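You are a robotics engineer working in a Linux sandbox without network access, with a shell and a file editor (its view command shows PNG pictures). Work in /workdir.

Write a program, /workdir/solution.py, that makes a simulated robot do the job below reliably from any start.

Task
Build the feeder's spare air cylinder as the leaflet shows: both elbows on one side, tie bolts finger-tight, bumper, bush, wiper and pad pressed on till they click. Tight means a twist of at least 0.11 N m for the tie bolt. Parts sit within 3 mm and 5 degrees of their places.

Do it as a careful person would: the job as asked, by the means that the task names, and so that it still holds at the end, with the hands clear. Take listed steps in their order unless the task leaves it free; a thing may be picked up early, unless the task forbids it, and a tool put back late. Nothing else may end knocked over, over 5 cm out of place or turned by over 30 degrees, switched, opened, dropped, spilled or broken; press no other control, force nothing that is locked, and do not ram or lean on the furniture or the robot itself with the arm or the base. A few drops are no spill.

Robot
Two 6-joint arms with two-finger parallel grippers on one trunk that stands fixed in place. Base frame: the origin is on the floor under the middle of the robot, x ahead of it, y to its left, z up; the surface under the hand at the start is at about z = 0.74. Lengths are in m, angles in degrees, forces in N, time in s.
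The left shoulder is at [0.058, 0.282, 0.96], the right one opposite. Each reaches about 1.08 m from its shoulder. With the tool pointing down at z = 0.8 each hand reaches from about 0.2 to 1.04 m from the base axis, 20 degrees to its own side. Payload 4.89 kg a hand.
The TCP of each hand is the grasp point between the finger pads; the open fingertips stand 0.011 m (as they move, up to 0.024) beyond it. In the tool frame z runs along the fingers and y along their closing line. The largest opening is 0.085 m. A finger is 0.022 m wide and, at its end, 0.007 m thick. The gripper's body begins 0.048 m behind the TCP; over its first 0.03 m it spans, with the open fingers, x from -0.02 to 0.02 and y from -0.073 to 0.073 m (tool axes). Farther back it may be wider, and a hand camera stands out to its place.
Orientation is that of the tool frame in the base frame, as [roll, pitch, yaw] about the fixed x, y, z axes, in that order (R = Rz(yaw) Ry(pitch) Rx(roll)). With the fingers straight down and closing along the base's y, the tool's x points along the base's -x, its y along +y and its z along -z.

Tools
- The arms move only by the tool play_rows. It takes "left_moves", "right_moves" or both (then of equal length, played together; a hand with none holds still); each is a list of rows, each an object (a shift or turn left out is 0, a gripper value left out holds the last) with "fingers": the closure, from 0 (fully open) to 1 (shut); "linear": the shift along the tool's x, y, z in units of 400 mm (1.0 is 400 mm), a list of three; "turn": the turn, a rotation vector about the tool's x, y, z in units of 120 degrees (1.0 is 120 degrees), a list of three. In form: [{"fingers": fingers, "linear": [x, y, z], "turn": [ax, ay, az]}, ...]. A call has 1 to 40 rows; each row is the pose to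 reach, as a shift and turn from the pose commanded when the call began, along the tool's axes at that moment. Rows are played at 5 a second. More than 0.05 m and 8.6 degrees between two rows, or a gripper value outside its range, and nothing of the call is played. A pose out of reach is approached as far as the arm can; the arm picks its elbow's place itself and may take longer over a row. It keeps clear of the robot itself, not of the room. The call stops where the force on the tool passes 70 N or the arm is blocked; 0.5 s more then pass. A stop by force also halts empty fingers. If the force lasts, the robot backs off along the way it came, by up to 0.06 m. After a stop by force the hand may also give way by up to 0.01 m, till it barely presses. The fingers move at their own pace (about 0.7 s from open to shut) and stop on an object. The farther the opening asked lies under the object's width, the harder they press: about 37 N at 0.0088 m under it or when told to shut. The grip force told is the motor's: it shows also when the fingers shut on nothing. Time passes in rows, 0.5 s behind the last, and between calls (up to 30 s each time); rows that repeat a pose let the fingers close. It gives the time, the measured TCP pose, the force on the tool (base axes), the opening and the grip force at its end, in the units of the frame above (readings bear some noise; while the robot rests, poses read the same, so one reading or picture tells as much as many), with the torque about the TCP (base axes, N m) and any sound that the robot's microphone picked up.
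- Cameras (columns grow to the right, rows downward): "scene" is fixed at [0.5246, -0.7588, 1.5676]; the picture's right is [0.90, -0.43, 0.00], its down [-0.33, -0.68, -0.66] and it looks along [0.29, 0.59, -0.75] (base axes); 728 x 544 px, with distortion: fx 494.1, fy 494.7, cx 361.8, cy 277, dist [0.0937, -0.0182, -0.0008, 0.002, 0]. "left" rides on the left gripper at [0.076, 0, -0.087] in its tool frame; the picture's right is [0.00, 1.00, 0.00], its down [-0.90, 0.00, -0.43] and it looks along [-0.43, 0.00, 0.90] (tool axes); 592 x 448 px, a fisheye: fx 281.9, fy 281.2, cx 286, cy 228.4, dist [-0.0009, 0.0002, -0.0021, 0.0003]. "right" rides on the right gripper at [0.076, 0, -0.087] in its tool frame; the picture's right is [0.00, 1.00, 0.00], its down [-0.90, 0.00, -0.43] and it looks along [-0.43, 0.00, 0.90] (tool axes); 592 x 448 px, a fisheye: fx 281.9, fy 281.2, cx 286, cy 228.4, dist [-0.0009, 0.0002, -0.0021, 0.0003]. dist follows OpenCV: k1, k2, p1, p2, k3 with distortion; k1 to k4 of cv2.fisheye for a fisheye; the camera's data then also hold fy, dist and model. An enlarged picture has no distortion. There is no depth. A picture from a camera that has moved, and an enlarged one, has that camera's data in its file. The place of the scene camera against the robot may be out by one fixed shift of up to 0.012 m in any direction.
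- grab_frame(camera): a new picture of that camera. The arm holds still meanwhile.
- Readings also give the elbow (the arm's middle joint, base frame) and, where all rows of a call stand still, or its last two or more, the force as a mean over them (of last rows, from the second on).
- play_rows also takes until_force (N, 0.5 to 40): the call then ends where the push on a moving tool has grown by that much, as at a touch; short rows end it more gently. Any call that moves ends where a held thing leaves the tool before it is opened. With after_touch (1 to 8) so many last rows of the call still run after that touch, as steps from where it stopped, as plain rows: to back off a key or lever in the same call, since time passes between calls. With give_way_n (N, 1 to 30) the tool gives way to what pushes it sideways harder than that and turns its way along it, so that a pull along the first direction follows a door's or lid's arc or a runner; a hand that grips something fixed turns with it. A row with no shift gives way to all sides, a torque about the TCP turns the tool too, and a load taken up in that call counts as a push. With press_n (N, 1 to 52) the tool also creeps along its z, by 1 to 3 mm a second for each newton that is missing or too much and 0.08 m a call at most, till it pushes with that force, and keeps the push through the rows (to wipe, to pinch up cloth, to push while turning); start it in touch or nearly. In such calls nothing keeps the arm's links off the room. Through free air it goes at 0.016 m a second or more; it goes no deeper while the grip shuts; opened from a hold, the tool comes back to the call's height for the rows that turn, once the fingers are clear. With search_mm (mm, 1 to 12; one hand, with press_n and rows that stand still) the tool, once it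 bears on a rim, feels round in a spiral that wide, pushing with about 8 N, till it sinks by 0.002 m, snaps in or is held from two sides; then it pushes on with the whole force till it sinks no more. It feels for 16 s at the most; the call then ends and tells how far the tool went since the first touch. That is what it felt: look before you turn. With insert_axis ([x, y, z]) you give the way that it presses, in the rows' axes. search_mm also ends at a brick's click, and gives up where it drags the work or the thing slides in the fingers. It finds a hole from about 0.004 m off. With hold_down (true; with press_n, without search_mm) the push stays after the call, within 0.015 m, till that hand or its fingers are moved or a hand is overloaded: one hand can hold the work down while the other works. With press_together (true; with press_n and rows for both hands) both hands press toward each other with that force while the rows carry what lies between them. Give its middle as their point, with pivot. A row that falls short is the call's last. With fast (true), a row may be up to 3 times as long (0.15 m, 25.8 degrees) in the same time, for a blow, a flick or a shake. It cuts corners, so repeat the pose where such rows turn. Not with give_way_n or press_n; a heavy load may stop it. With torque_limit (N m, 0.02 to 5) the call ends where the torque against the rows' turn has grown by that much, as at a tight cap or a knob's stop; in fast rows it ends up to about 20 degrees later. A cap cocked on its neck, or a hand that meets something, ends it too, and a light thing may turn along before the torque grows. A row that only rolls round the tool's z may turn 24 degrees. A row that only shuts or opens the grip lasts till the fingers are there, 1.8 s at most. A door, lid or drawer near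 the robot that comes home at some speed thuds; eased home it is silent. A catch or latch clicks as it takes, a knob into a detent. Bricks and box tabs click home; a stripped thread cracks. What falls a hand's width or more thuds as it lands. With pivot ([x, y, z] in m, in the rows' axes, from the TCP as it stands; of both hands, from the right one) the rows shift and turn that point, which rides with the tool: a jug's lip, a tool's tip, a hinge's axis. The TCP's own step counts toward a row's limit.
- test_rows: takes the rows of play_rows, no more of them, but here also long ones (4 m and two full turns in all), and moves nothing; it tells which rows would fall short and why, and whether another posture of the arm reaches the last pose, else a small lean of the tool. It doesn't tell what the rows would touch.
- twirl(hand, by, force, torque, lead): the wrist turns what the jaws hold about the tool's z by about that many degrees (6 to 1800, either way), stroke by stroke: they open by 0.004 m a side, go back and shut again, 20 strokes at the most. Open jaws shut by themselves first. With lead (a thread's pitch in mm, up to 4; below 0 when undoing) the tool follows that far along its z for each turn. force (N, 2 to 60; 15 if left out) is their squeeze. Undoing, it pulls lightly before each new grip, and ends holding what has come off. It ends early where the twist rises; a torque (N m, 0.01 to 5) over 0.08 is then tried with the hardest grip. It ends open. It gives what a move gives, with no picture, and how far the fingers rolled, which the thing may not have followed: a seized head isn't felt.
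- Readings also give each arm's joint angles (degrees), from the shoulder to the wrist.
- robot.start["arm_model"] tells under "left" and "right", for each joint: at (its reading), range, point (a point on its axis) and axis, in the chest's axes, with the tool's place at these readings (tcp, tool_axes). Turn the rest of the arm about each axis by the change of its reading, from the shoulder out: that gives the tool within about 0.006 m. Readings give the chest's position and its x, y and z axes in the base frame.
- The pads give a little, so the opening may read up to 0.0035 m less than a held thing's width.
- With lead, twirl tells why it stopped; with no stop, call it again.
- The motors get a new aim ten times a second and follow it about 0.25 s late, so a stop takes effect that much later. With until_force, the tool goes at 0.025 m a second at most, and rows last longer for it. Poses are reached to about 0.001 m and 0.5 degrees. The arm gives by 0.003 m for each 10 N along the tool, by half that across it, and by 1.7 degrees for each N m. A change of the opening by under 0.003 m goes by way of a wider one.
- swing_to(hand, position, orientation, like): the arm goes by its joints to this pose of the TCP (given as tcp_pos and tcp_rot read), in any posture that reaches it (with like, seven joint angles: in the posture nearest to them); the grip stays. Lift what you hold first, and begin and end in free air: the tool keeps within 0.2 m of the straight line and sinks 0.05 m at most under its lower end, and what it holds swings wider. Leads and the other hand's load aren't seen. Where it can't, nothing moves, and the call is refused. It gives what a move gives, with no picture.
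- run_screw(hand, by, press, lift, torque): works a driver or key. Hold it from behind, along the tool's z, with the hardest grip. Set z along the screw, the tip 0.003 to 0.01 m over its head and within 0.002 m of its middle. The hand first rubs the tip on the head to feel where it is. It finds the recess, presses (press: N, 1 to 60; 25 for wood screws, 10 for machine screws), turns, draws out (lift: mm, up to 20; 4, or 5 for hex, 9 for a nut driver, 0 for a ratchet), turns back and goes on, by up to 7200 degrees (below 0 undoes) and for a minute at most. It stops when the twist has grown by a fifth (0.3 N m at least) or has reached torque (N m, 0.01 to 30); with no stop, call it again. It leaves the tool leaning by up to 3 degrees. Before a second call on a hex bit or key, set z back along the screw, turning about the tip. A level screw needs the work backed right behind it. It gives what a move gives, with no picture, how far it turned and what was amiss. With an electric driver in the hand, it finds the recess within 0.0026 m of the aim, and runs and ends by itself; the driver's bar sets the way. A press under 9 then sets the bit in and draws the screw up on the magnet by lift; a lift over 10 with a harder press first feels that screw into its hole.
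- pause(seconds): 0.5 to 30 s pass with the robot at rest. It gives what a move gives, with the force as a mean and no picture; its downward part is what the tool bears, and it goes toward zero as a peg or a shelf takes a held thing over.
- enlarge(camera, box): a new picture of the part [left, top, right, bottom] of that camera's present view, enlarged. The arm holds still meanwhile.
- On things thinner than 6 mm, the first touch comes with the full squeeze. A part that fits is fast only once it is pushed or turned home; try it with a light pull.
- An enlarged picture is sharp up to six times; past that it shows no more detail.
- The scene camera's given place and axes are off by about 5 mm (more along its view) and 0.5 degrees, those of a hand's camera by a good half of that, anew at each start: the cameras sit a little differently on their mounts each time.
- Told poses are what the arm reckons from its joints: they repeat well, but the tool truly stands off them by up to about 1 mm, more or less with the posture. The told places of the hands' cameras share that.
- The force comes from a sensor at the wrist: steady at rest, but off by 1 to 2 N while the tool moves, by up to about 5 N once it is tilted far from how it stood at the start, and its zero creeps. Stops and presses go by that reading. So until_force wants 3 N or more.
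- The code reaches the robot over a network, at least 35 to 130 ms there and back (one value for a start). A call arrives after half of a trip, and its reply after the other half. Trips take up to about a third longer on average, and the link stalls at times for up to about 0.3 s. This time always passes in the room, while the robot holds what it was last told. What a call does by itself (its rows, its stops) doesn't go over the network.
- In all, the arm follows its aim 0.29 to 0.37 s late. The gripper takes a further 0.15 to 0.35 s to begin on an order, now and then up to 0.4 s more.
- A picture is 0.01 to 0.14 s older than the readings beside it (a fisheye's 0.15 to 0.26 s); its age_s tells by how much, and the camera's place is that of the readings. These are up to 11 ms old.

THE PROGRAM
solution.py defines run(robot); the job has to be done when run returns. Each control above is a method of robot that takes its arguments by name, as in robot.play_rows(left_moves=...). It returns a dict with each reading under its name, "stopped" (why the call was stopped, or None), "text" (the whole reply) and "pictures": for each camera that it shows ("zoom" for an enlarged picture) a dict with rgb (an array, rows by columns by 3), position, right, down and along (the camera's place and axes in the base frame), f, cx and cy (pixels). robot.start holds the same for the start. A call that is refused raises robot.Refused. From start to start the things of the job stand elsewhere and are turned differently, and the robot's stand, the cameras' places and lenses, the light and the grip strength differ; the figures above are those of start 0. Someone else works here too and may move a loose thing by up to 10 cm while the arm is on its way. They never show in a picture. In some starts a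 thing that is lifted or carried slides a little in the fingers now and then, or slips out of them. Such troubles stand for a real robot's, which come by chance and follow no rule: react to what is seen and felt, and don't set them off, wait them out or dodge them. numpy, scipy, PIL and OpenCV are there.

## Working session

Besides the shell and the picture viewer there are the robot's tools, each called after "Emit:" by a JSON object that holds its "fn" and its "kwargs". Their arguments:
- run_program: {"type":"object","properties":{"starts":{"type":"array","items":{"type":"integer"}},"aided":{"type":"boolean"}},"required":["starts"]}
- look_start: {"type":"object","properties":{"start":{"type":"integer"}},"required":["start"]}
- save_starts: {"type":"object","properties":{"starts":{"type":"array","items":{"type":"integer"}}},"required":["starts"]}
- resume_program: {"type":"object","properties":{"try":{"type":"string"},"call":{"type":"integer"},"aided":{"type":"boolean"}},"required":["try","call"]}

Start 0 reads:
t: 0.0
left_tcp_pos: [0.5729, 0.2787, 1.1057]
left_tcp_rot: [180.0, 0.0, 180.0]
left_force: [0.0, 0.0, 0.0]
left_torque: [0.0, 0.0, 0.0]
left_opening: 0.0852
left_finger_force: 0.1
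left_joint angles: [0.8, 3.3, 0.0, 92.1, 95.4, 90.0, 0.7]
left_elbow: [0.0841, 0.413, 1.3841]
right_tcp_pos: [0.5825, -0.3125, 1.0547]
right_tcp_rot: [180.0, 0.0, 179.9]
right_force: [0.0, 0.0, 0.0]
right_torque: [0.0, 0.0, 0.0]
right_opening: 0.0852
right_finger_force: 0.1
right_joint angles: [-2.9, 4.6, 0.0, 98.2, 102.8, 90.0, -2.8]
right_elbow: [0.095, -0.4152, 1.3841]
chest position: [0.0, -0.0001, 0.96]
chest axes: [[1.0, -0.0002, 0.0], [0.0002, 1.0, 0.0], [0.0, 0.0, 1.0]]
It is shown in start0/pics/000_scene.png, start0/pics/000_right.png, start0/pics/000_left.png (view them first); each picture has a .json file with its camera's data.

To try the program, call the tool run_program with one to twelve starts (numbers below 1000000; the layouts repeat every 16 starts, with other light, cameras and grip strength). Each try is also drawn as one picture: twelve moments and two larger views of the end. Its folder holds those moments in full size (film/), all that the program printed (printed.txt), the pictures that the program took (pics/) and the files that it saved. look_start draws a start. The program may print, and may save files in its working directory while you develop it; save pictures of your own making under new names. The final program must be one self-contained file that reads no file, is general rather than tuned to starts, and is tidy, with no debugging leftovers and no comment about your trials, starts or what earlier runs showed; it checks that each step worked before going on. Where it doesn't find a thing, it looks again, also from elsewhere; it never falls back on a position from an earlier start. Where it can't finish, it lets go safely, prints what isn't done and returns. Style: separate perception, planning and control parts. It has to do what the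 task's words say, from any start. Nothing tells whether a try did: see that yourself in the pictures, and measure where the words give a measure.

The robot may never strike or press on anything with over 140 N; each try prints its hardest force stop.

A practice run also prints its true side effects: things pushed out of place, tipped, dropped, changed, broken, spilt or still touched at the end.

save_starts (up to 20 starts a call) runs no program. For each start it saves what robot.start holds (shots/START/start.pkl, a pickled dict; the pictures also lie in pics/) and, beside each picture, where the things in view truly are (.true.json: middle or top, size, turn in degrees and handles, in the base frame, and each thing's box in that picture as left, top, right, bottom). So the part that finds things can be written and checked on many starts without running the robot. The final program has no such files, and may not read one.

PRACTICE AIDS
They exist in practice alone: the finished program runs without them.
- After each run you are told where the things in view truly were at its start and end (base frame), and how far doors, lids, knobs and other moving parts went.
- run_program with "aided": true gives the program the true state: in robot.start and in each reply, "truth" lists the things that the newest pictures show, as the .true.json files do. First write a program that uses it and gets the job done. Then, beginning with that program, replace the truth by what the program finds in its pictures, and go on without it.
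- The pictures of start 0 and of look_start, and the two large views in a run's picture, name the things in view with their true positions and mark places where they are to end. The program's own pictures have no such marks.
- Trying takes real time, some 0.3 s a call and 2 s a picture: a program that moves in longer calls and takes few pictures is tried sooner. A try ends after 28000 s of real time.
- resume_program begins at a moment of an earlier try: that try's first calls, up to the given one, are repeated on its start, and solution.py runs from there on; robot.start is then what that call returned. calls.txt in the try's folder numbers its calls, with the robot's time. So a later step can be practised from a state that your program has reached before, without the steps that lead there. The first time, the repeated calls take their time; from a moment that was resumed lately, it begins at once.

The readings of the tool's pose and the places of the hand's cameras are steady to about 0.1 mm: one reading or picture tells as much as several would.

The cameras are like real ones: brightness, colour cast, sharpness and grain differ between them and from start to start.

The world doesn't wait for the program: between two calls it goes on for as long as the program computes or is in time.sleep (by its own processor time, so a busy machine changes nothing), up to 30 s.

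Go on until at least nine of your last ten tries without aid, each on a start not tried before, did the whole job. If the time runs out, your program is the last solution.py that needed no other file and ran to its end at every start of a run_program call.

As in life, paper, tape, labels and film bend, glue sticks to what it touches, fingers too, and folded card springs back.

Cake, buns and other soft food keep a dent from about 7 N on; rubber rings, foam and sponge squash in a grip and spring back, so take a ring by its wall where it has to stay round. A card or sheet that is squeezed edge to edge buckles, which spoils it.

```bash
cd /workdir && ls -laR . | head -50 && cat start0/pics/*.json && nproc && free -g && python3 -c "import cv2, numpy, scipy; print(cv2.__version__, numpy.__version__, scipy.__version__)"
```

```text
.:
total 16
drwxr-xr-x  4 agent agent 4096 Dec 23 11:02 .
drwxr-xr-x 22 root  root  4096 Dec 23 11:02 ..
drwxr-xr-x  2 agent agent 4096 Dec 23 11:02 pics
drwxr-xr-x  3 agent agent 4096 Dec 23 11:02 start0

./pics:
total 8
drwxr-xr-x 2 agent agent 4096 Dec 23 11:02 .
drwxr-xr-x 4 agent agent 4096 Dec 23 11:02 ..

./start0:
total 12
drwxr-xr-x 3 agent agent 4096 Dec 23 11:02 .
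drwxr-xr-x 4 agent agent 4096 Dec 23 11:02 ..
drwxr-xr-x 2 agent agent 4096 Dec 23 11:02 pics

./start0/pics:
total 1324
drwxr-xr-x 2 agent agent   4096 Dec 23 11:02 .
drwxr-xr-x 3 agent agent   4096 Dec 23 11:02 ..
-rw-r--r-- 1 agent agent    273 Jan  1  1970 000_left.json
-rw-r--r-- 1 agent agent 353786 Jan  1  1970 000_left.png
-rw-r--r-- 1 agent agent    275 Jan  1  1970 000_right.json
-rw-r--r-- 1 agent agent 424808 Jan  1  1970 000_right.png
-rw-r--r-- 1 agent agent    275 Jan  1  1970 000_scene.json
-rw-r--r-- 1 agent agent 550280 Jan  1  1970 000_scene.png
{"position": [0.4964, 0.2795, 1.1923], "right": [-0.0003, 1.0, -0.001], "down": [0.9029, 0.0007, 0.4299], "along": [0.4299, -0.0007, -0.9029], "f": 281.9, "cx": 286.0, "cy": 228.4, "fy": 281.2, "dist": [-0.0009, 0.0002, -0.0021, 0.0003], "model": "fisheye", "age_s": 0.229}{"position": [0.5075, -0.3133, 1.1403], "right": [0.0006, 1.0, -0.0007], "down": [0.9033, -0.0003, 0.4289], "along": [0.4289, -0.0008, -0.9033], "f": 281.9, "cx": 286.0, "cy": 228.4, "fy": 281.2, "dist": [-0.0009, 0.0002, -0.0021, 0.0003], "model": "fisheye", "age_s": 0.159}{"position": [0.5246, -0.7588, 1.5676], "right": [0.901, -0.4338, 0.0], "down": [-0.3258, -0.6766, -0.6604], "along": [0.2865, 0.595, -0.7509], "f": 494.1, "cx": 361.8, "cy": 277.0, "fy": 494.7, "dist": [0.0937, -0.0182, -0.0008, 0.002, 0], "model": "radial", "age_s": 0.087}2
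               total        used        free      shared  buff/cache   available
Mem:               3           0           3           0           0           3
Swap:              0           0           0
4.12.0 2.3.5 1.16.1
```

View /workdir/start0/pics/000_scene.png

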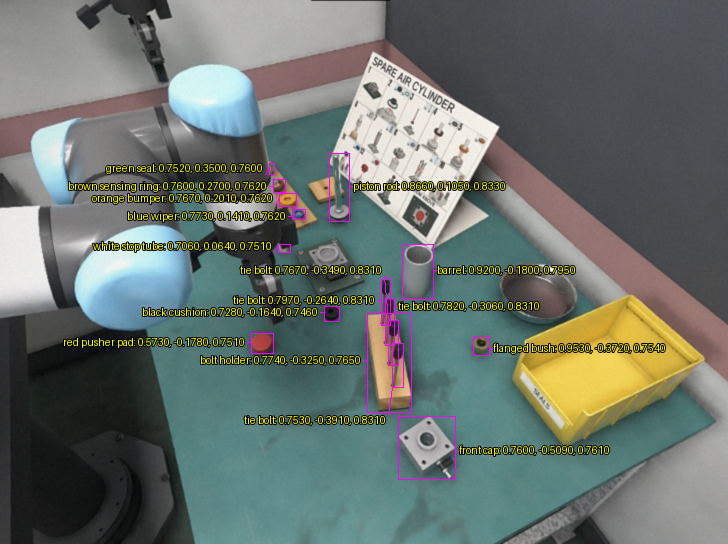

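View /workdir/start0/pics/000_right.png

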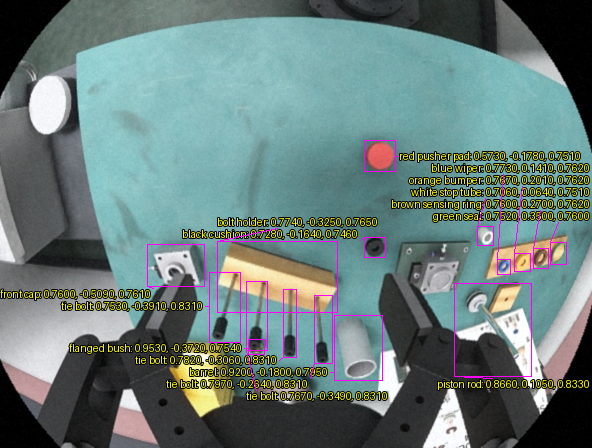

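View /workdir/start0/pics/000_left.png

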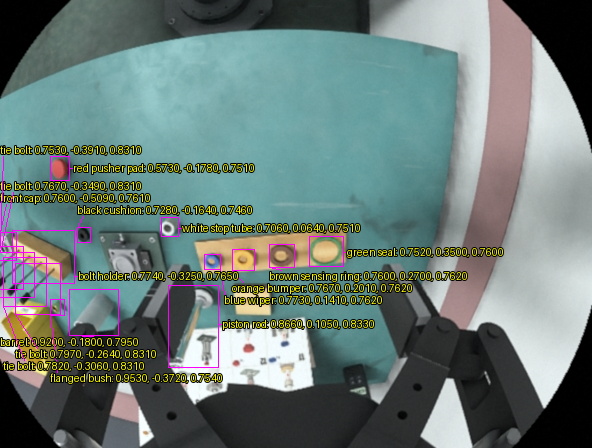

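Emit:
{"fn": "save_starts", "kwargs": {"starts": [0,1,2,3,4,5,6,7,8,9,10,11,12,13,14,15]}}

```text
shots/0: start.pkl, pics/000_scene.true.json, pics/000_right.true.json, pics/000_left.true.json
shots/1: start.pkl, pics/000_scene.true.json, pics/000_right.true.json, pics/000_left.true.json
shots/2: start.pkl, pics/000_scene.true.json, pics/000_right.true.json, pics/000_left.true.json
shots/3: start.pkl, pics/000_scene.true.json, pics/000_right.true.json, pics/000_left.true.json
shots/4: start.pkl, pics/000_scene.true.json, pics/000_right.true.json, pics/000_left.true.json
shots/5: start.pkl, pics/000_scene.true.json, pics/000_right.true.json, pics/000_left.true.json
shots/6: start.pkl, pics/000_scene.true.json, pics/000_right.true.json, pics/000_left.true.json
shots/7: start.pkl, pics/000_scene.true.json, pics/000_right.true.json, pics/000_left.true.json
shots/8: start.pkl, pics/000_scene.true.json, pics/000_right.true.json, pics/000_left.true.json
shots/9: start.pkl, pics/000_scene.true.json, pics/000_right.true.json, pics/000_left.true.json
shots/10: start.pkl, pics/000_scene.true.json, pics/000_right.true.json, pics/000_left.true.json
shots/11: start.pkl, pics/000_scene.true.json, pics/000_right.true.json, pics/000_left.true.json
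shots/12: start.pkl, pics/000_scene.true.json, pics/000_right.true.json, pics/000_left.true.json
shots/13: start.pkl, pics/000_scene.true.json, pics/000_right.true.json, pics/000_left.true.json
shots/14: start.pkl, pics/000_scene.true.json, pics/000_right.true.json, pics/000_left.true.json
shots/15: start.pkl, pics/000_scene.true.json, pics/000_right.true.json, pics/000_left.true.json
```

```bash
cd /workdir && cat > solution.py <<'EOF'
import pickle
def run(robot):
    s = robot.start
    print({k:v for k,v in s.items() if k not in ('pictures',)})
    for box in ([320,40,510,250],[350,50,430,130],[420,80,500,160],[335,110,415,190],[400,140,480,220],[380,170,470,250],[280,220,380,300],[390,405,470,485]):
        r = robot.enlarge(camera='scene', box=box)
        print(r['text'])
        print({k:(v if k!='rgb' else v.shape) for k,v in r['pictures']['zoom'].items()})
EOF
```

```text
(no output)
```

Emit:
{"fn": "run_program", "kwargs": {"starts": [0], "aided": true}}

```text
start 0: the program ran to its end; ended at 1 s after 8 calls; force stops 0; side effects: none; picture: runs/002_start0/film.png
truly, at the start (base frame, m): green seal middle [0.752, 0.35, 0.76], turned -84.0 degrees; black cushion middle [0.728, -0.164, 0.746], turned -51.0 degrees; piston rod middle [0.866, 0.105, 0.833], turned -145.0 degrees; brown sensing ring middle [0.76, 0.27, 0.762], turned -84.0 degrees; white stop tube middle [0.706, 0.064, 0.751], turned -139.0 degrees; barrel middle [0.92, -0.18, 0.795], turned 167.0 degrees; front cap middle [0.76, -0.509, 0.761], turned 7.0 degrees; orange bumper middle [0.767, 0.201, 0.762], turned -84.0 degrees; flanged bush middle [0.953, -0.372, 0.754], turned -175.0 degrees; blue wiper middle [0.773, 0.141, 0.762], turned -84.0 degrees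; red pusher pad middle [0.573, -0.178, 0.751], turned -144.0 degrees; tie bolt middle [0.797, -0.264, 0.831], turned -109.0 degrees; tie bolt middle [0.782, -0.306, 0.831], turned -109.0 degrees; tie bolt middle [0.767, -0.349, 0.831], turned -109.0 degrees; tie bolt middle [0.753, -0.391, 0.831], turned -109.0 degrees; bolt holder middle [0.774, -0.325, 0.765], turned -109.0 degrees
truly, at the end (base frame, m): green seal middle [0.752, 0.35, 0.76], turned -84.0 degrees; black cushion middle [0.728, -0.164, 0.746], turned -51.0 degrees; piston rod middle [0.866, 0.105, 0.833], turned -145.0 degrees; brown sensing ring middle [0.76, 0.27, 0.762], turned -84.0 degrees; white stop tube middle [0.706, 0.064, 0.751], turned -139.0 degrees; barrel middle [0.92, -0.18, 0.795], turned 167.0 degrees; front cap middle [0.76, -0.509, 0.761], turned 7.0 degrees; orange bumper middle [0.767, 0.201, 0.762], turned -84.0 degrees; flanged bush middle [0.953, -0.372, 0.754], turned -175.0 degrees; blue wiper middle [0.773, 0.141, 0.762], turned -84.0 degrees; red pusher pad middle [0.573, -0.178, 0.751], turned -144.0 degrees; tie bolt middle [0.797, -0.264, 0.831], turned -109.0 degrees; tie bolt middle [0.782, -0.306, 0.831], turned -109.0 degrees; tie bolt middle [0.767, -0.349, 0.831], turned -109.0 degrees; tie bolt middle [0.753, -0.391, 0.831], turned -109.0 degrees; bolt holder middle [0.774, -0.325, 0.765], turned -109.0 degrees
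2, 1.0, -0.0004], [-0.0004, -0.0004, -1.0]]}}}
2.65 times; it has an f, cx and cy of its own
{'position': array([ 0.5246, -0.7588,  1.5676]), 'right': array([ 0.901 , -0.4338,  0.    ]), 'down': array([-0.3258, -0.6766, -0.6604]), 'along': array([ 0.2865,  0.595 , -0.7509]), 'f': 1307.8, 'cx': 225.1, 'cy': 613.3, 'age_s': 0.077, 'rgb': (543, 728, 3)}
7.03 times; it has an f, cx and cy of its own
{'position': array([ 0.5246, -0.7588,  1.5676]), 'right': array([ 0.901 , -0.4338,  0.    ]), 'down': array([-0.3258, -0.6766, -0.6604]), 'along': array([ 0.2865,  0.595 , -0.7509]), 'f': 3475.3, 'cx': 168.5, 'cy': 1564.3, 'age_s': 0.075, 'rgb': (543, 728, 3)}
6.93 times; it has an f, cx and cy of its own
{'position': array([ 0.5246, -0.7588,  1.5676]), 'right': array([ 0.901 , -0.4338,  0.    ]), 'down': array([-0.3258, -0.6766, -0.6604]), 'along': array([ 0.2865,  0.595 , -0.7509]), 'f': 3426.2, 'cx': -306.2, 'cy': 1341.8, 'age_s': 0.082, 'rgb': (543, 728, 3)}
6.91 times; it has an f, cx and cy of its own
{'position': array([ 0.5246, -0.7588,  1.5676]), 'right': array([ 0.901 , -0.4338,  0.    ]), 'down': array([-0.3258, -0.6766, -0.6604]), 'along': array([ 0.2865,  0.595 , -0.7509]), 'f': 3415.8, 'cx': 273.6, 'cy': 1140.2, 'age_s': 0.079, 'rgb': (543, 728, 3)}
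6.85 times; it has an f, cx and cy of its own
{'position': array([ 0.5246, -0.7588,  1.5676]), 'right': array([ 0.901 , -0.4338,  0.    ]), 'down': array([-0.3258, -0.6766, -0.6604]), 'along': array([ 0.2865,  0.595 , -0.7509]), 'f': 3385.0, 'cx': -167.3, 'cy': 929.4, 'age_s': 0.086, 'rgb': (543, 728, 3)}
6.83 times; it has an f, cx and cy of its own
{'position': array([ 0.5246, -0.7588,  1.5676]), 'right': array([ 0.901 , -0.4338,  0.    ]), 'down': array([-0.3258, -0.6766, -0.6604]), 'along': array([ 0.2865,  0.595 , -0.7509]), 'f': 3375.0, 'cx': -65.1, 'cy': 726.0, 'age_s': 0.093, 'rgb': (543, 728, 3)}
6.80 times; it has an f, cx and cy of its own
{'position': array([ 0.5246, -0.7588,  1.5676]), 'right': array([ 0.901 , -0.4338,  0.    ]), 'down': array([-0.3258, -0.6766, -0.6604]), 'along': array([ 0.2865,  0.595 , -0.7509]), 'f': 3361.6, 'cx': 579.8, 'cy': 386.6, 'age_s': 0.1, 'rgb': (543, 728, 3)}
6.94 times; it has an f, cx and cy of its own
{'position': array([ 0.5246, -0.7588,  1.5676]), 'right': array([ 0.901 , -0.4338,  0.    ]), 'down': array([-0.3258, -0.6766, -0.6604]), 'along': array([ 0.2865,  0.595 , -0.7509]), 'f': 3429.6, 'cx': -103.1, 'cy': -878.0, 'age_s': 0.074, 'rgb': (543, 728, 3)}
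```

```bash
cd /workdir && ls -R runs/002_start0 && head -c 9000 runs/002_start0/printed.txt; echo; cat shots/0/pics/000_scene.true.json; cat runs/002_start0/calls.txt
```

```text
runs/002_start0:
calls.txt
film
film.png
pics
printed.txt
solution.py

runs/002_start0/film:
00_0s.png
01_0s.png
02_0s.png
03_0s.png
04_0s.png
05_0s.png
06_1s.png
07_1s.png
08_1s.png
09_1s.png
10_1s.png
11_1s.png

runs/002_start0/pics:
000_left.json
000_left.png
000_right.json
000_right.png
000_scene.json
000_scene.png
001_zoom.json
001_zoom.png
002_zoom.json
002_zoom.png
003_zoom.json
003_zoom.png
004_zoom.json
004_zoom.png
005_zoom.json
005_zoom.png
006_zoom.json
006_zoom.png
007_zoom.json
007_zoom.png
008_zoom.json
008_zoom.png
{'stopped': None, 'text': 't: 0.0\nleft_tcp_pos: [0.5729, 0.2787, 1.1057]\nleft_tcp_rot: [180.0, 0.0, 180.0]\nleft_force: [0.0, 0.0, 0.0]\nleft_torque: [0.0, 0.0, 0.0]\nleft_opening: 0.0852\nleft_finger_force: 0.1\nleft_joint angles: [0.8, 3.3, 0.0, 92.1, 95.4, 90.0, 0.7]\nleft_elbow: [0.0841, 0.413, 1.3841]\nright_tcp_pos: [0.5825, -0.3125, 1.0547]\nright_tcp_rot: [180.0, 0.0, 179.9]\nright_force: [0.0, 0.0, 0.0]\nright_torque: [0.0, 0.0, 0.0]\nright_opening: 0.0852\nright_finger_force: 0.1\nright_joint angles: [-2.9, 4.6, 0.0, 98.2, 102.8, 90.0, -2.8]\nright_elbow: [0.095, -0.4152, 1.3841]\nchest position: [0.0, -0.0001, 0.96]\nchest axes: [[1.0, -0.0002, 0.0], [0.0002, 1.0, 0.0], [0.0, 0.0, 1.0]]', 't': 0.0, 'left_tcp_pos': [0.5729, 0.2787, 1.1057], 'left_tcp_rot': [180.0, 0.0, 180.0], 'left_force': [0.0, 0.0, 0.0], 'left_torque': [0.0, 0.0, 0.0], 'left_opening': 0.0852, 'left_finger_force': 0.1, 'left_joint angles': [0.8, 3.3, 0.0, 92.1, 95.4, 90.0, 0.7], 'left_elbow': [0.0841, 0.413, 1.3841], 'right_tcp_pos': [0.5825, -0.3125, 1.0547], 'right_tcp_rot': [180.0,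 0.0, 179.9], 'right_force': [0.0, 0.0, 0.0], 'right_torque': [0.0, 0.0, 0.0], 'right_opening': 0.0852, 'right_finger_force': 0.1, 'right_joint angles': [-2.9, 4.6, 0.0, 98.2, 102.8, 90.0, -2.8], 'right_elbow': [0.095, -0.4152, 1.3841], 'chest position': [0.0, -0.0001, 0.96], 'chest axes': [[1.0, -0.0002, 0.0], [0.0002, 1.0, 0.0], [0.0, 0.0, 1.0]], 'truth': [{'name': 'green seal', 'centre': [0.752, 0.35, 0.76], 'size': [0.058, 0.058, 0.005], 'yaw': -84.0, 'tilt': 0, 'foot_top_z': [0.758, 0.763]}, {'name': 'black cushion', 'centre': [0.728, -0.164, 0.746], 'size': [0.031, 0.031, 0.012], 'yaw': -51.0, 'tilt': 0, 'foot_top_z': [0.74, 0.752]}, {'name': 'piston rod', 'centre': [0.866, 0.105, 0.833], 'size': [0.049, 0.049, 0.187], 'yaw': -145.0, 'tilt': 0, 'foot_top_z': [0.74, 0.927]}, {'name': 'brown sensing ring', 'centre': [0.76, 0.27, 0.762], 'size': [0.042, 0.042, 0.008], 'yaw': -84.0, 'tilt': 0, 'foot_top_z': [0.758, 0.766]}, {'name': 'white stop tube', 'centre': [0.706, 0.064, 0.751], 'size': [0.026, 0.026, 0.022], 'yaw': -139.0, 'tilt': 0, 'foot_top_z': [0.74, 0.762]}, {'name': 'barrel', 'centre': [0.92, -0.18, 0.795], 'size': [0.056, 0.056, 0.11], 'yaw': 167.0, 'tilt': 0, 'foot_top_z': [0.74, 0.85]}, {'name': 'front cap', 'centre': [0.76, -0.509, 0.761], 'size': [0.066, 0.095, 0.042], 'yaw': 7.0, 'tilt': 0, 'foot_top_z': [0.74, 0.782]}, {'name': 'orange bumper', 'centre': [0.767, 0.201, 0.762], 'size': [0.039, 0.039, 0.008], 'yaw': -84.0, 'tilt': 0, 'foot_top_z': [0.758, 0.766]}, {'name': 'flanged bush', 'centre': [0.953, -0.372, 0.754], 'size': [0.029, 0.029, 0.029], 'yaw': -175.0, 'tilt': 0, 'foot_top_z': [0.74, 0.769]}, {'name': 'blue wiper', 'centre': [0.773, 0.141, 0.762], 'size': [0.028, 0.028, 0.008], 'yaw': -84.0, 'tilt': 0, 'foot_top_z': [0.758, 0.766]}, {'name':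 'red pusher pad', 'centre': [0.573, -0.178, 0.751], 'size': [0.04, 0.04, 0.022], 'yaw': -144.0, 'tilt': 0, 'foot_top_z': [0.74, 0.762]}, {'name': 'tie bolt', 'centre': [0.797, -0.264, 0.831], 'size': [0.015, 0.015, 0.17], 'yaw': -109.0, 'tilt': 2, 'foot_top_z': [0.746, 0.916]}, {'name': 'tie bolt', 'centre': [0.782, -0.306, 0.831], 'size': [0.015, 0.015, 0.17], 'yaw': -109.0, 'tilt': 2, 'foot_top_z': [0.746, 0.916]}, {'name': 'tie bolt', 'centre': [0.767, -0.349, 0.831], 'size': [0.015, 0.015, 0.17], 'yaw': -109.0, 'tilt': 2, 'foot_top_z': [0.746, 0.916]}, {'name': 'tie bolt', 'centre': [0.753, -0.391, 0.831], 'size': [0.015, 0.015, 0.17], 'yaw': -109.0, 'tilt': 2, 'foot_top_z': [0.746, 0.916]}, {'name': 'bolt holder', 'centre': [0.774, -0.325, 0.765], 'size': [0.18, 0.056, 0.05], 'yaw': -109.0, 'tilt': 0, 'foot_top_z': [0.74, 0.79]}], 'arm_model': {'left': {'at': [0.76, 3.26, 0.0, 92.1, 95.41, 89.97, 0.75], 'range': [[-170.0, 170.0], [-95.0, 112.0], [0.0, 0.0], [2.0, 164.0], [-66.0, 273.0], [-170.0, 170.0], [-175.0, 175.0]], 'point': [[0.06, 0.42, 0.0], [0.0582, 0.282, 0.0], [0.0582, 0.282, 0.0], [0.0841, 0.4127, 0.4243], [0.4743, 0.4075, 0.3877], [0.4727, 0.2805, 0.3877], [0.5727, 0.2792, 0.2877]], 'axis': [[0.0, 0.0, -1.0], [0.0132, 0.9999, 0.0], [0.0, 0.0, 0.0], [0.0132, 0.9999, 0.0], [-0.0132, -0.9999, 0.0], [0.9999, -0.0132, 0.0007], [-0.0007, 0.0006, 1.0]], 'slides': [False, False, False, False, False, False, False], 'tcp': [0.5728, 0.2791, 0.1457], 'tool_axes': [[-1.0, 0.0002, -0.0007], [0.0002, 1.0, -0.0006], [0.0007, -0.0006, -1.0]]}, 'right': {'at': [-2.91, 4.63, 0.0, 98.16, 102.78, 90.03, -2.84], 'range': [[-170.0, 170.0], [-95.0, 112.0], [0.0, 0.0], [2.0, 164.0], [-66.0, 273.0], [-170.0, 170.0], [-175.0, 175.0]], 'point': [[0.06, -0.42, 0.0], [0.067, -0.2822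, 0.0], [0.067, -0.2822, 0.0], [0.0946, -0.4148, 0.4236], [0.4764, -0.4342, 0.3368], [0.4829, -0.3073, 0.3368], [0.5827, -0.3125, 0.2368]], 'axis': [[0.0, 0.0, 1.0], [0.0508, 0.9987, 0.0], [0.0, 0.0, 0.0], [0.0508, 0.9987, 0.0], [-0.0508, -0.9987, 0.0], [-0.9987, 0.0508, 0.0003], [-0.0004, -0.0004, -1.0]], 'slides': [False, False, False, False, False, False, False], 'tcp': [0.5826, -0.3125, 0.0947], 'tool_axes': [[-1.0, 0.0012, 0.0004], [0.0012, 1.0, -0.0004], [-0.0004, -0.0004, -1.0]]}}}
2.65 times; it has an f, cx and cy of its own
{'position': array([ 0.5246, -0.7588,  1.5676]), 'right': array([ 0.901 , -0.4338,  0.    ]), 'down': array([-0.3258, -0.6766, -0.6604]), 'along': array([ 0.2865,  0.595 , -0.7509]), 'f': 1307.8, 'cx': 225.1, 'cy': 613.3, 'age_s': 0.077, 'rgb': (543, 728, 3)}
7.03 times; it has an f, cx and cy of its own
{'position': array([ 0.5246, -0.7588,  1.5676]), 'right': array([ 0.901 , -0.4338,  0.    ]), 'down': array([-0.3258, -0.6766, -0.6604]), 'along': array([ 0.2865,  0.595 , -0.7509]), 'f': 3475.3, 'cx': 168.5, 'cy': 1564.3, 'age_s': 0.075, 'rgb': (543, 728, 3)}
6.93 times; it has an f, cx and cy of its own
{'position': array([ 0.5246, -0.7588,  1.5676]), 'right': array([ 0.901 , -0.4338,  0.    ]), 'down': array([-0.3258, -0.6766, -0.6604]), 'along': array([ 0.2865,  0.595 , -0.7509]), 'f': 3426.2, 'cx': -306.2, 'cy': 1341.8, 'age_s': 0.082, 'rgb': (543, 728, 3)}
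6.91 times; it has an f, cx and cy of its own
{'position': array([ 0.5246, -0.7588,  1.5676]), 'right': array([ 0.901 , -0.4338,  0.    ]), 'down': array([-0.3258, -0.6766, -0.6604]), 'along': array([ 0.2865,  0.595 , -0.7509]), 'f': 3415.8, 'cx': 273.6, 'cy': 1140.2, 'age_s': 0.079, 'rgb': (543, 728, 3)}
6.85 times; it has an f, cx and cy of its own
{'position': array([ 0.5246, -0.7588,  1.5676]), 'right': array([ 0.901 , -0.4338,  0.    ]), 'down': array([-0.3258, -0.6766, -0.6604]), 'along': array([ 0.2865,  0.595 , -0.7509]), 'f': 3385.0, 'cx': -167.3, 'cy': 929.4, 'age_s': 0.086, 'rgb': (543, 728, 3)}
6.83 times; it has an f, cx and cy of its own
{'position': array([ 0.5246, -0.7588,  1.5676]), 'right': array([ 0.901 , -0.4338,  0.    ]), 'down': array([-0.3258, -0.6766, -0.6604]), 'along': array([ 0.2865,  0.595 , -0.7509]), 'f': 3375.0, 'cx': -65.1, 'cy': 726.0, 'age_s': 0.093, 'rgb': (543, 728, 3)}
6.80 times; it has an f, cx and cy of its own
{'position': array([ 0.5246, -0.7588,  1.5676]), 'right': array([ 0.901 , -0.4338,  0.    ]), 'down': array([-0.3258, -0.6766, -0.6604]), 'along': array([ 0.2865,  0.595 , -0.7509]), 'f': 3361.6, 'cx': 579.8, 'cy': 386.6, 'age_s': 0.1, 'rgb': (543, 728, 3)}
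6.94 times; it has an f, cx and cy of its own
{'position': array([ 0.5246, -0.7588,  1.5676]), 'right': array([ 0.901 , -0.4338,  0.    ]), 'down': array([-0.3258, -0.6766, -0.6604]), 'along': array([ 0.2865,  0.595 , -0.7509]), 'f': 3429.6, 'cx': -103.1, 'cy': -878.0, 'age_s': 0.074, 'rgb': (543, 728, 3)}

{"time_s": 0.0, "things": [{"name": "green seal", "centre": [0.752, 0.35, 0.76], "size": [0.058, 0.058, 0.005], "yaw": -84.0, "tilt": 0, "foot_top_z": [0.758, 0.763], "box": [269, 163, 274, 174]}, {"name": "black cushion", "centre": [0.728, -0.164, 0.746], "size": [0.031, 0.031, 0.012], "yaw": -51.0, "tilt": 0, "foot_top_z": [0.74, 0.752], "box": [324, 306, 339, 321]}, {"name": "piston rod", "centre": [0.866, 0.105, 0.833], "size": [0.049, 0.049, 0.187], "yaw": -145.0, "tilt": 0, "foot_top_z": [0.74, 0.927], "box": [329, 153, 349, 221]}, {"name": "brown sensing ring", "centre": [0.76, 0.27, 0.762], "size": [0.042, 0.042, 0.008], "yaw": -84.0, "tilt": 0, "foot_top_z": [0.758, 0.766], "box": [273, 179, 285, 192]}, {"name": "white stop tube", "centre": [0.706, 0.064, 0.751], "size": [0.026, 0.026, 0.022], "yaw": -139.0, "tilt": 0, "foot_top_z": [0.74, 0.762], "box": [278, 244, 290, 252]}, {"name": "barrel", "centre": [0.92, -0.18, 0.795], "size": [0.056, 0.056, 0.11], "yaw": 167.0, "tilt": 0, "foot_top_z": [0.74, 0.85], "box": [402, 244, 433, 299]}, {"name": "front cap", "centre": [0.76, -0.509, 0.761], "size": [0.066, 0.095, 0.042], "yaw": 7.0, "tilt": 0, "foot_top_z": [0.74, 0.782], "box": [398, 416, 455, 479]}, {"name": "orange bumper", "centre": [0.767, 0.201, 0.762], "size": [0.039, 0.039, 0.008], "yaw": -84.0, "tilt": 0, "foot_top_z": [0.758, 0.766], "box": [279, 193, 296, 206]}, {"name": "flanged bush", "centre": [0.953, -0.372, 0.754], "size": [0.029, 0.029, 0.029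], "yaw": -175.0, "tilt": 0, "foot_top_z": [0.74, 0.769], "box": [473, 336, 489, 355]}, {"name": "blue wiper", "centre": [0.773, 0.141, 0.762], "size": [0.028, 0.028, 0.008], "yaw": -84.0, "tilt": 0, "foot_top_z": [0.758, 0.766], "box": [292, 209, 305, 219]}, {"name": "red pusher pad", "centre": [0.573, -0.178, 0.751], "size": [0.04, 0.04, 0.022], "yaw": -144.0, "tilt": 0, "foot_top_z": [0.74, 0.762], "box": [251, 333, 273, 353]}, {"name": "tie bolt", "centre": [0.797, -0.264, 0.831], "size": [0.015, 0.015, 0.17], "yaw": -109.0, "tilt": 2, "foot_top_z": [0.746, 0.916], "box": [381, 279, 390, 325]}, {"name": "tie bolt", "centre": [0.782, -0.306, 0.831], "size": [0.015, 0.015, 0.17], "yaw": -109.0, "tilt": 2, "foot_top_z": [0.746, 0.916], "box": [385, 298, 394, 345]}, {"name": "tie bolt", "centre": [0.767, -0.349, 0.831], "size": [0.015, 0.015, 0.17], "yaw": -109.0, "tilt": 2, "foot_top_z": [0.746, 0.916], "box": [388, 320, 398, 365]}, {"name": "tie bolt", "centre": [0.753, -0.391, 0.831], "size": [0.015, 0.015, 0.17], "yaw": -109.0, "tilt": 2, "foot_top_z": [0.746, 0.916], "box": [392, 343, 403, 387]}, {"name": "bolt holder", "centre": [0.774, -0.325, 0.765], "size": [0.18, 0.056, 0.05], "yaw": -109.0, "tilt": 0, "foot_top_z": [0.74, 0.79], "box": [367, 313, 411, 412]}]}1 0.1 s enlarge
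2 0.2 s enlarge
3 0.4 s enlarge
4 0.5 s enlarge
5 0.6 s enlarge
6 0.8 s enlarge
7 0.9 s enlarge
8 1.1 s enlarge
```

View /workdir/runs/002_start0/pics/001_zoom.png

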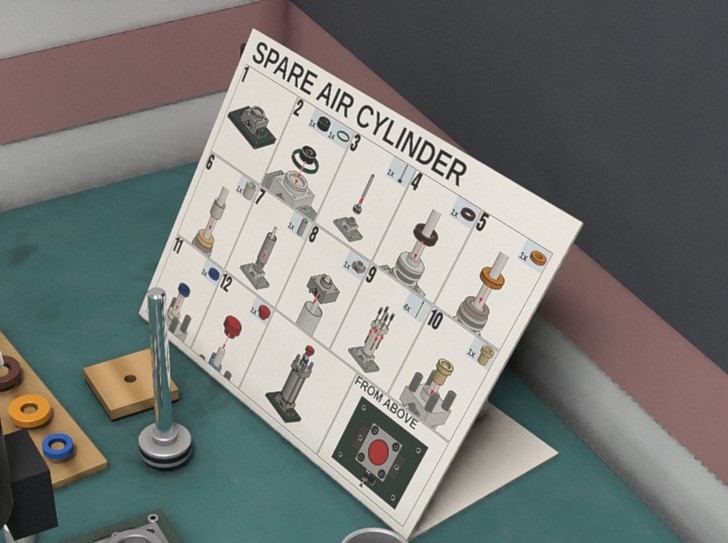

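View /workdir/runs/002_start0/pics/002_zoom.png

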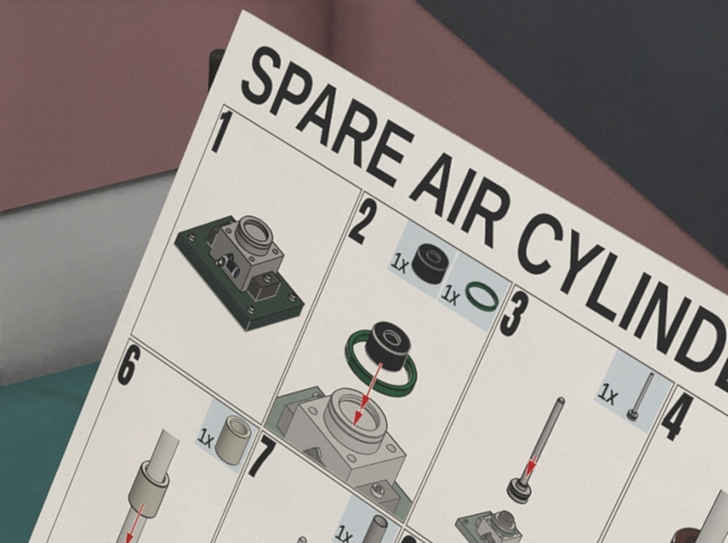

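View /workdir/runs/002_start0/pics/003_zoom.png

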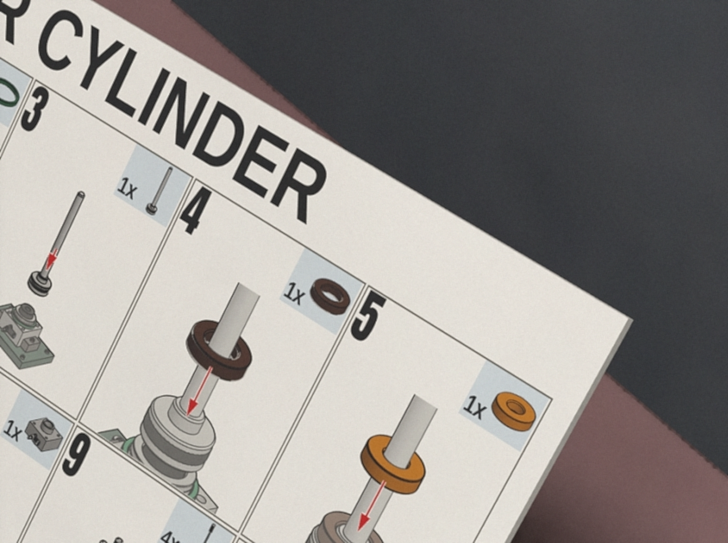

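View /workdir/runs/002_start0/pics/004_zoom.png

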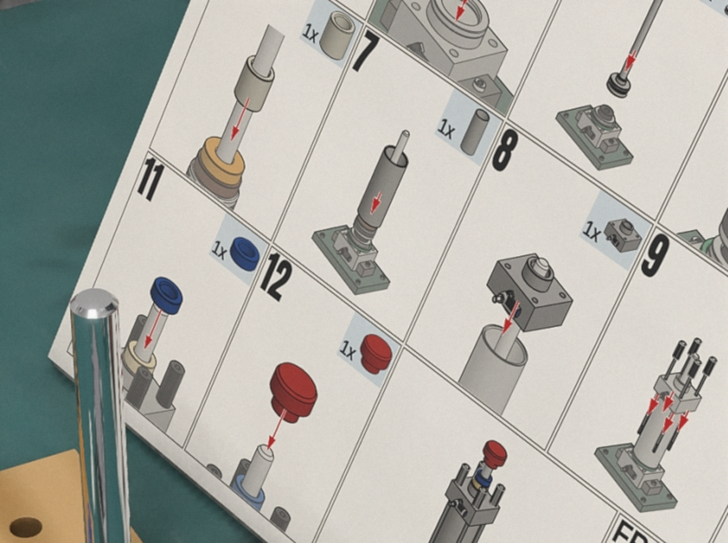

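View /workdir/runs/002_start0/pics/005_zoom.png

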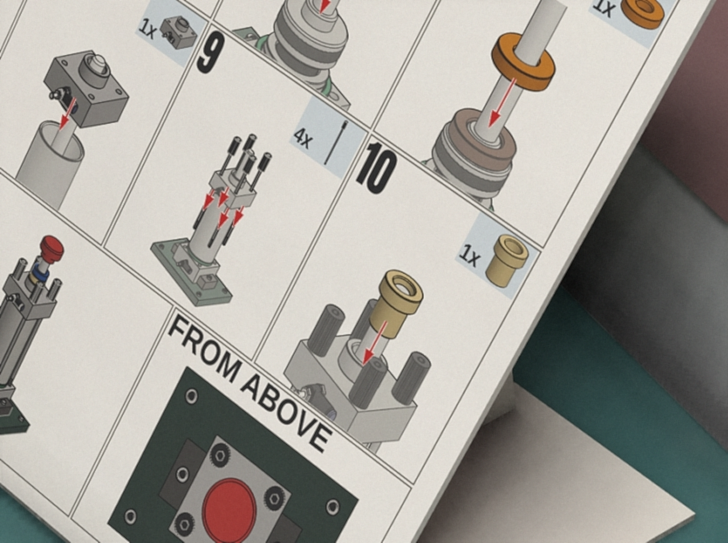

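View /workdir/runs/002_start0/pics/006_zoom.png

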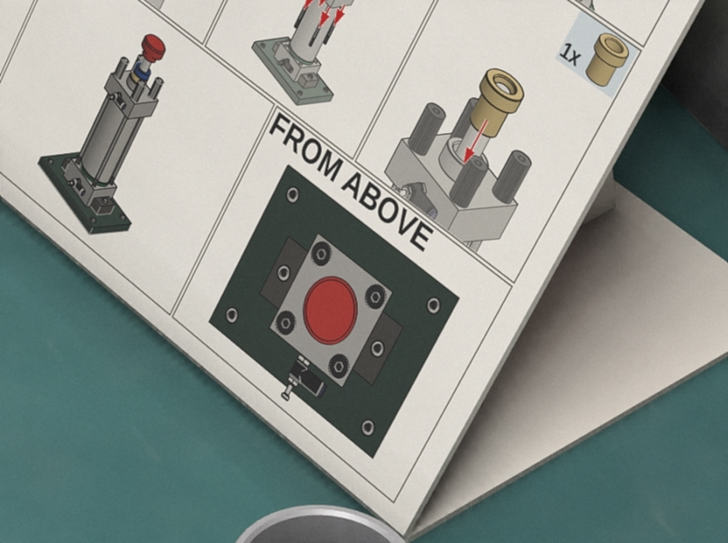

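View /workdir/runs/002_start0/pics/007_zoom.png

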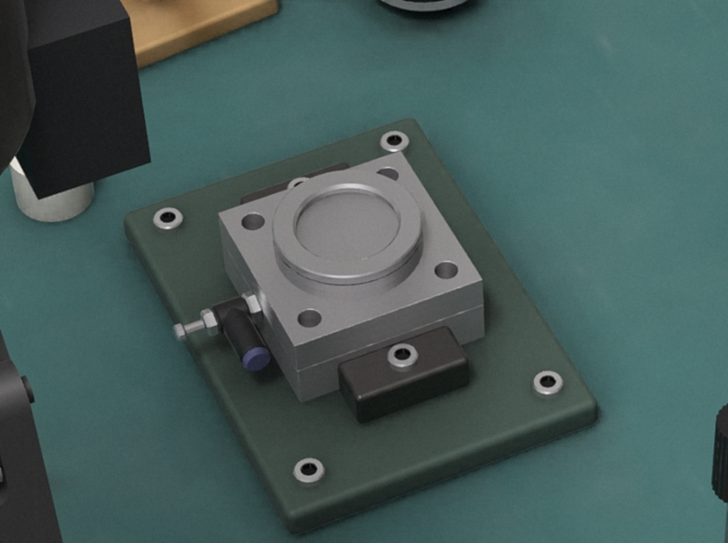

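View /workdir/runs/002_start0/pics/008_zoom.png

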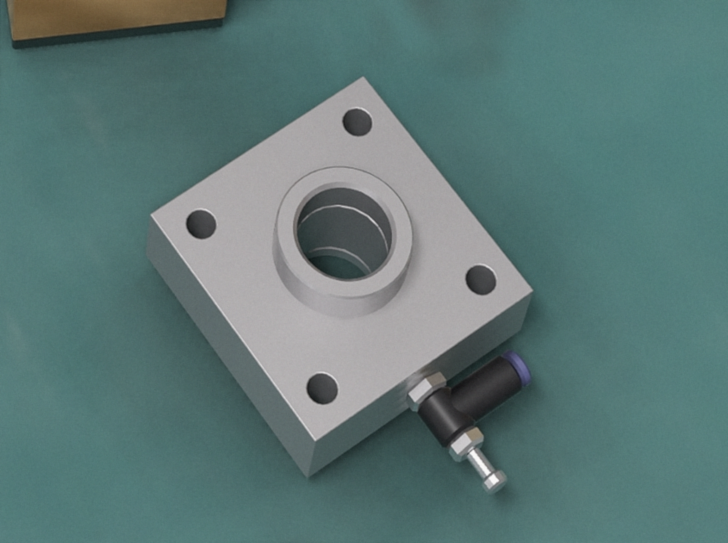

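```bash
cd /workdir && mkdir -p dev && cat > dev/lay.py <<'EOF'
import json,glob,pickle,numpy as np,cv2
from PIL import Image
ims=[]
for s in range(16):
    th={}
    for c in ('scene','left','right'):
        for t in json.load(open(f'shots/{s}/pics/000_{c}.true.json'))['things']:
            th[(t['name'],tuple(t['centre']))]=t
    st=pickle.load(open(f'shots/{s}/start.pkl','rb'))
    print(s, st['left_tcp_pos'], st['right_tcp_pos'], st['chest position'], st['pictures']['scene']['position'], st['pictures']['scene']['rgb'].shape,st['pictures']['left']['rgb'].shape,st['pictures']['left']['f'])
    print('   ', '; '.join(f"{k[0].split()[-1]} {k[1][0]:.2f},{k[1][1]:.2f},{t['foot_top_z'][0]:.3f}" + (f" y{t['yaw']:.0f}" if k[0] in('front cap','bolt holder') else '') for k,t in sorted(th.items()) if k[0]!='tie bolt'))
    ims.append(st['pictures']['scene']['rgb'])
for k in range(4):
    a=[cv2.resize(i,(728,544)) for i in ims[4*k:4*k+4]]
    Image.fromarray(np.vstack([np.hstack(a[:2]),np.hstack(a[2:])])).save(f'pics/lay{k}.png')
EOF
python3 dev/lay.py
```

```text
0 [0.5729, 0.2787, 1.1057] [0.5825, -0.3125, 1.0547] [0.0, -0.0001, 0.96] [ 0.5246 -0.7588  1.5676] (544, 728, 3) (448, 592, 3) 281.9
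    barrel 0.92,-0.18,0.740; cushion 0.73,-0.16,0.740; wiper 0.77,0.14,0.758; holder 0.77,-0.33,0.740 y-109; ring 0.76,0.27,0.758; bush 0.95,-0.37,0.740; cap 0.76,-0.51,0.740 y7; seal 0.75,0.35,0.758; bumper 0.77,0.20,0.758; rod 0.87,0.10,0.740; pad 0.57,-0.18,0.740; tube 0.71,0.06,0.740
1 [0.5958, 0.4079, 1.0652] [0.535, -0.1676, 1.0381] [0.0, 0.0, 0.9599] [ 0.4877 -0.2548  1.8448] (544, 728, 3) (448, 592, 3) 281.9
    barrel 0.69,-0.22,0.740; cushion 0.89,0.49,0.740; wiper 0.73,0.25,0.758; ring 0.71,0.38,0.758; bush 0.75,-0.41,0.740; cap 0.59,-0.19,0.740 y56; seal 0.69,0.46,0.758; bumper 0.72,0.31,0.758; board 0.71,0.36,0.740; rod 0.65,0.15,0.740; pad 0.96,-0.29,0.740; tube 0.96,0.12,0.740
2 [0.5045, 0.3744, 1.0678] [0.5536, -0.0866, 1.0743] [-0.0, -0.0, 0.9601] [0.3461 0.1111 1.7346] (544, 728, 3) (448, 592, 3) 281.9
    barrel 0.84,0.09,0.740; cushion 0.86,0.21,0.740; wiper 0.67,0.19,0.758; ring 0.67,0.32,0.758; bush 0.66,-0.32,0.740; cap 0.58,-0.13,0.740 y-80; seal 0.67,0.40,0.758; bumper 0.67,0.25,0.758; board 0.67,0.30,0.740; rod 0.76,0.20,0.740; pad 0.53,-0.01,0.740; tube 0.58,0.25,0.740
3 [0.6163, 0.366, 1.1329] [0.6598, -0.2487, 1.0822] [0.0001, -0.0002, 0.96] [ 0.2944 -0.0038  1.7497] (544, 728, 3) (448, 592, 3) 281.9
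    barrel 0.59,-0.00,0.740; cushion 0.72,0.08,0.740; wiper 0.71,0.14,0.758; holder 0.88,-0.23,0.740 y-75; ring 0.72,0.27,0.758; bush 0.62,-0.12,0.740; cap 0.58,-0.22,0.740 y145; seal 0.72,0.35,0.758; bumper 0.72,0.20,0.758; rod 0.87,-0.03,0.740; pad 0.64,-0.41,0.740; tube 0.92,0.08,0.740
4 [0.569, 0.1794, 1.1026] [0.5854, -0.2202, 1.0945] [-0.0, 0.0, 0.9601] [ 0.4574 -0.8418  1.4442] (544, 728, 3) (448, 592, 3) 281.9
    barrel 0.87,0.08,0.740; cushion 0.77,-0.15,0.740; wiper 0.70,0.12,0.758; ring 0.72,0.25,0.758; bush 0.74,-0.22,0.740; cap 0.78,-0.53,0.740 y-105; seal 0.74,0.33,0.758; bumper 0.71,0.18,0.758; board 0.72,0.23,0.740; rod 0.98,0.27,0.740; pad 0.77,-0.29,0.740; tube 0.83,0.38,0.740
5 [0.6271, 0.5094, 1.0275] [0.5564, -0.0725, 1.1126] [-0.0002, -0.0001, 0.9599] [ 0.2856 -0.6524  1.4204] (544, 728, 3) (448, 592, 3) 281.9
    barrel 0.54,-0.02,0.740; cushion 0.84,-0.04,0.740; wiper 0.65,0.21,0.758; ring 0.64,0.34,0.758; bush 0.73,-0.27,0.740; cap 0.43,-0.14,0.740 y-50; seal 0.63,0.41,0.758; bumper 0.64,0.27,0.758; board 0.64,0.32,0.740; rod 0.49,0.09,0.740; pad 0.87,-0.19,0.740; tube 0.75,0.40,0.740
6 [0.6458, 0.276, 1.0882] [0.6392, -0.3229, 1.062] [0.0001, 0.0, 0.9601] [ 0.2958 -0.2233  1.8328] (544, 728, 3) (448, 592, 3) 281.9
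    barrel 0.79,0.09,0.740; cushion 0.76,-0.04,0.740; wiper 0.48,0.02,0.758; ring 0.53,0.14,0.758; bush 0.67,-0.48,0.740; cap 0.59,-0.22,0.740 y-117; seal 0.56,0.21,0.758; bumper 0.50,0.08,0.758; rod 0.89,0.29,0.740; stand 0.78,0.21,0.740; pad 0.63,-0.39,0.740; tube 0.80,0.39,0.740
7 [0.5352, 0.1668, 1.1072] [0.5245, -0.1977, 1.0458] [-0.0001, 0.0001, 0.9601] [ 0.535  -0.774   1.4544] (544, 728, 3) (448, 592, 3) 281.9
    barrel 0.86,-0.45,0.740; cushion 0.71,-0.13,0.740; wiper 0.71,0.07,0.758; ring 0.72,0.20,0.758; bush 1.00,-0.20,0.740; cap 0.81,-0.33,0.740 y-103; seal 0.72,0.28,0.758; bumper 0.71,0.13,0.758; board 0.72,0.17,0.740; rod 1.00,-0.08,0.740; pad 0.75,-0.23,0.740; tube 0.95,0.09,0.740
8 [0.6325, 0.2856, 1.0669] [0.6709, -0.2544, 1.0328] [-0.0, 0.0, 0.9601] [0.349  0.0085 1.8399] (544, 728, 3) (448, 592, 3) 281.9
    barrel 0.73,-0.41,0.740; cushion 0.78,-0.08,0.740; wiper 0.57,0.20,0.758; holder 0.83,-0.23,0.740 y-84; ring 0.62,0.31,0.758; bush 0.63,-0.18,0.740; cap 0.45,-0.34,0.740 y155; seal 0.66,0.38,0.758; bumper 0.59,0.25,0.758; rod 0.79,0.10,0.740; pad 0.45,-0.12,0.740; tube 0.86,0.06,0.740
9 [0.6821, 0.3572, 1.0493] [0.3951, -0.5965, 1.0916] [-0.0001, 0.0001, 0.96] [ 0.3424 -0.6547  1.7276] (544, 728, 3) (448, 592, 3) 281.9
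    barrel 0.81,-0.13,0.740; cushion 0.68,0.30,0.740; wiper 0.77,0.13,0.758; ring 0.77,0.26,0.758; bush 0.98,-0.30,0.740; cap 0.56,-0.24,0.740 y-25; seal 0.78,0.34,0.758; bumper 0.77,0.19,0.758; board 0.77,0.24,0.740; rod 0.87,0.15,0.740; pad 0.93,-0.05,0.740; tube 0.86,0.39,0.740
10 [0.516, 0.2188, 1.1184] [0.5878, -0.2096, 1.1107] [-0.0001, 0.0001, 0.9601] [ 0.3496 -0.7303  1.4712] (544, 728, 3) (448, 592, 3) 281.9
    barrel 0.75,-0.27,0.740; cushion 0.62,-0.12,0.740; wiper 0.61,0.06,0.758; ring 0.60,0.19,0.758; bush 0.99,-0.21,0.740; cap 0.52,-0.37,0.740 y-12; seal 0.59,0.27,0.758; bumper 0.61,0.12,0.758; board 0.60,0.17,0.740; rod 0.67,0.43,0.740; pad 0.88,-0.30,0.740; tube 0.85,0.02,0.740
11 [0.5194, 0.2102, 1.1129] [0.5192, -0.2102, 1.1109] [0.0001, -0.0, 0.9599] [ 0.1792 -0.9622  1.6671] (544, 728, 3) (448, 592, 3) 281.9
    barrel 0.51,-0.12,0.740; cushion 0.49,-0.03,0.740; wiper 0.62,0.16,0.758; ring 0.63,0.29,0.758; bush 0.60,-0.23,0.740; cap 0.69,-0.41,0.740 y16; seal 0.64,0.37,0.758; bumper 0.62,0.22,0.758; board 0.63,0.27,0.740; rod 0.75,-0.04,0.740; pad 0.45,-0.28,0.740; tube 0.51,0.29,0.740
12 [0.5255, 0.1948, 1.0583] [0.6645, -0.2717, 1.0599] [-0.0001, -0.0, 0.96] [ 0.5227 -0.8496  1.3637] (544, 728, 3) (448, 592, 3) 281.9
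    barrel 0.72,-0.17,0.740; cushion 0.89,-0.07,0.740; wiper 0.62,0.14,0.758; ring 0.67,0.26,0.758; bush 0.68,-0.44,0.740; cap 0.75,-0.30,0.740 y5; seal 0.70,0.34,0.758; bumper 0.65,0.20,0.758; board 0.67,0.24,0.740; rod 0.94,0.06,0.740; pad 0.82,-0.46,0.740; tube 0.81,0.31,0.740
13 [0.5314, 0.4151, 1.119] [0.5536, -0.0864, 1.0923] [0.0001, 0.0001, 0.96] [ 0.4996 -0.6596  1.4799] (544, 728, 3) (448, 592, 3) 281.9
    barrel 0.56,-0.08,0.740; cushion 0.82,-0.16,0.740; wiper 0.62,0.26,0.758; holder 0.73,-0.14,0.740 y-85; ring 0.62,0.39,0.758; bush 0.59,-0.19,0.740; cap 0.60,-0.30,0.740 y-53; seal 0.62,0.47,0.758; bumper 0.62,0.32,0.758; rod 0.79,0.45,0.740; pad 0.80,-0.31,0.740; tube 0.48,0.35,0.740
14 [0.6369, 0.3469, 1.0466] [0.5445, -0.1295, 1.1242] [-0.0001, 0.0, 0.96] [ 0.4018 -0.0652  1.8773] (544, 728, 3) (448, 592, 3) 281.9
    barrel 0.89,0.01,0.740; cushion 0.76,0.52,0.740; wiper 0.62,0.12,0.758; ring 0.66,0.25,0.758; bush 0.72,-0.11,0.740; cap 0.55,0.00,0.740 y-150; seal 0.67,0.33,0.758; bumper 0.64,0.18,0.758; board 0.65,0.23,0.740; rod 0.89,0.18,0.740; pad 0.97,-0.25,0.740; tube 0.90,0.40,0.740
15 [0.5654, 0.3721, 1.1009] [0.402, -0.5837, 1.0393] [-0.0001, -0.0, 0.9602] [ 0.5375 -0.8693  1.5925] (544, 728, 3) (448, 592, 3) 281.9
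    barrel 0.94,-0.06,0.740; cushion 0.85,0.11,0.740; wiper 0.68,0.12,0.758; ring 0.67,0.26,0.758; bush 0.98,-0.24,0.740; cap 0.72,-0.02,0.740 y-160; seal 0.67,0.34,0.758; bumper 0.68,0.18,0.758; board 0.67,0.23,0.740; rod 1.05,0.28,0.740; pad 0.99,-0.36,0.740; tube 0.88,0.28,0.740
```

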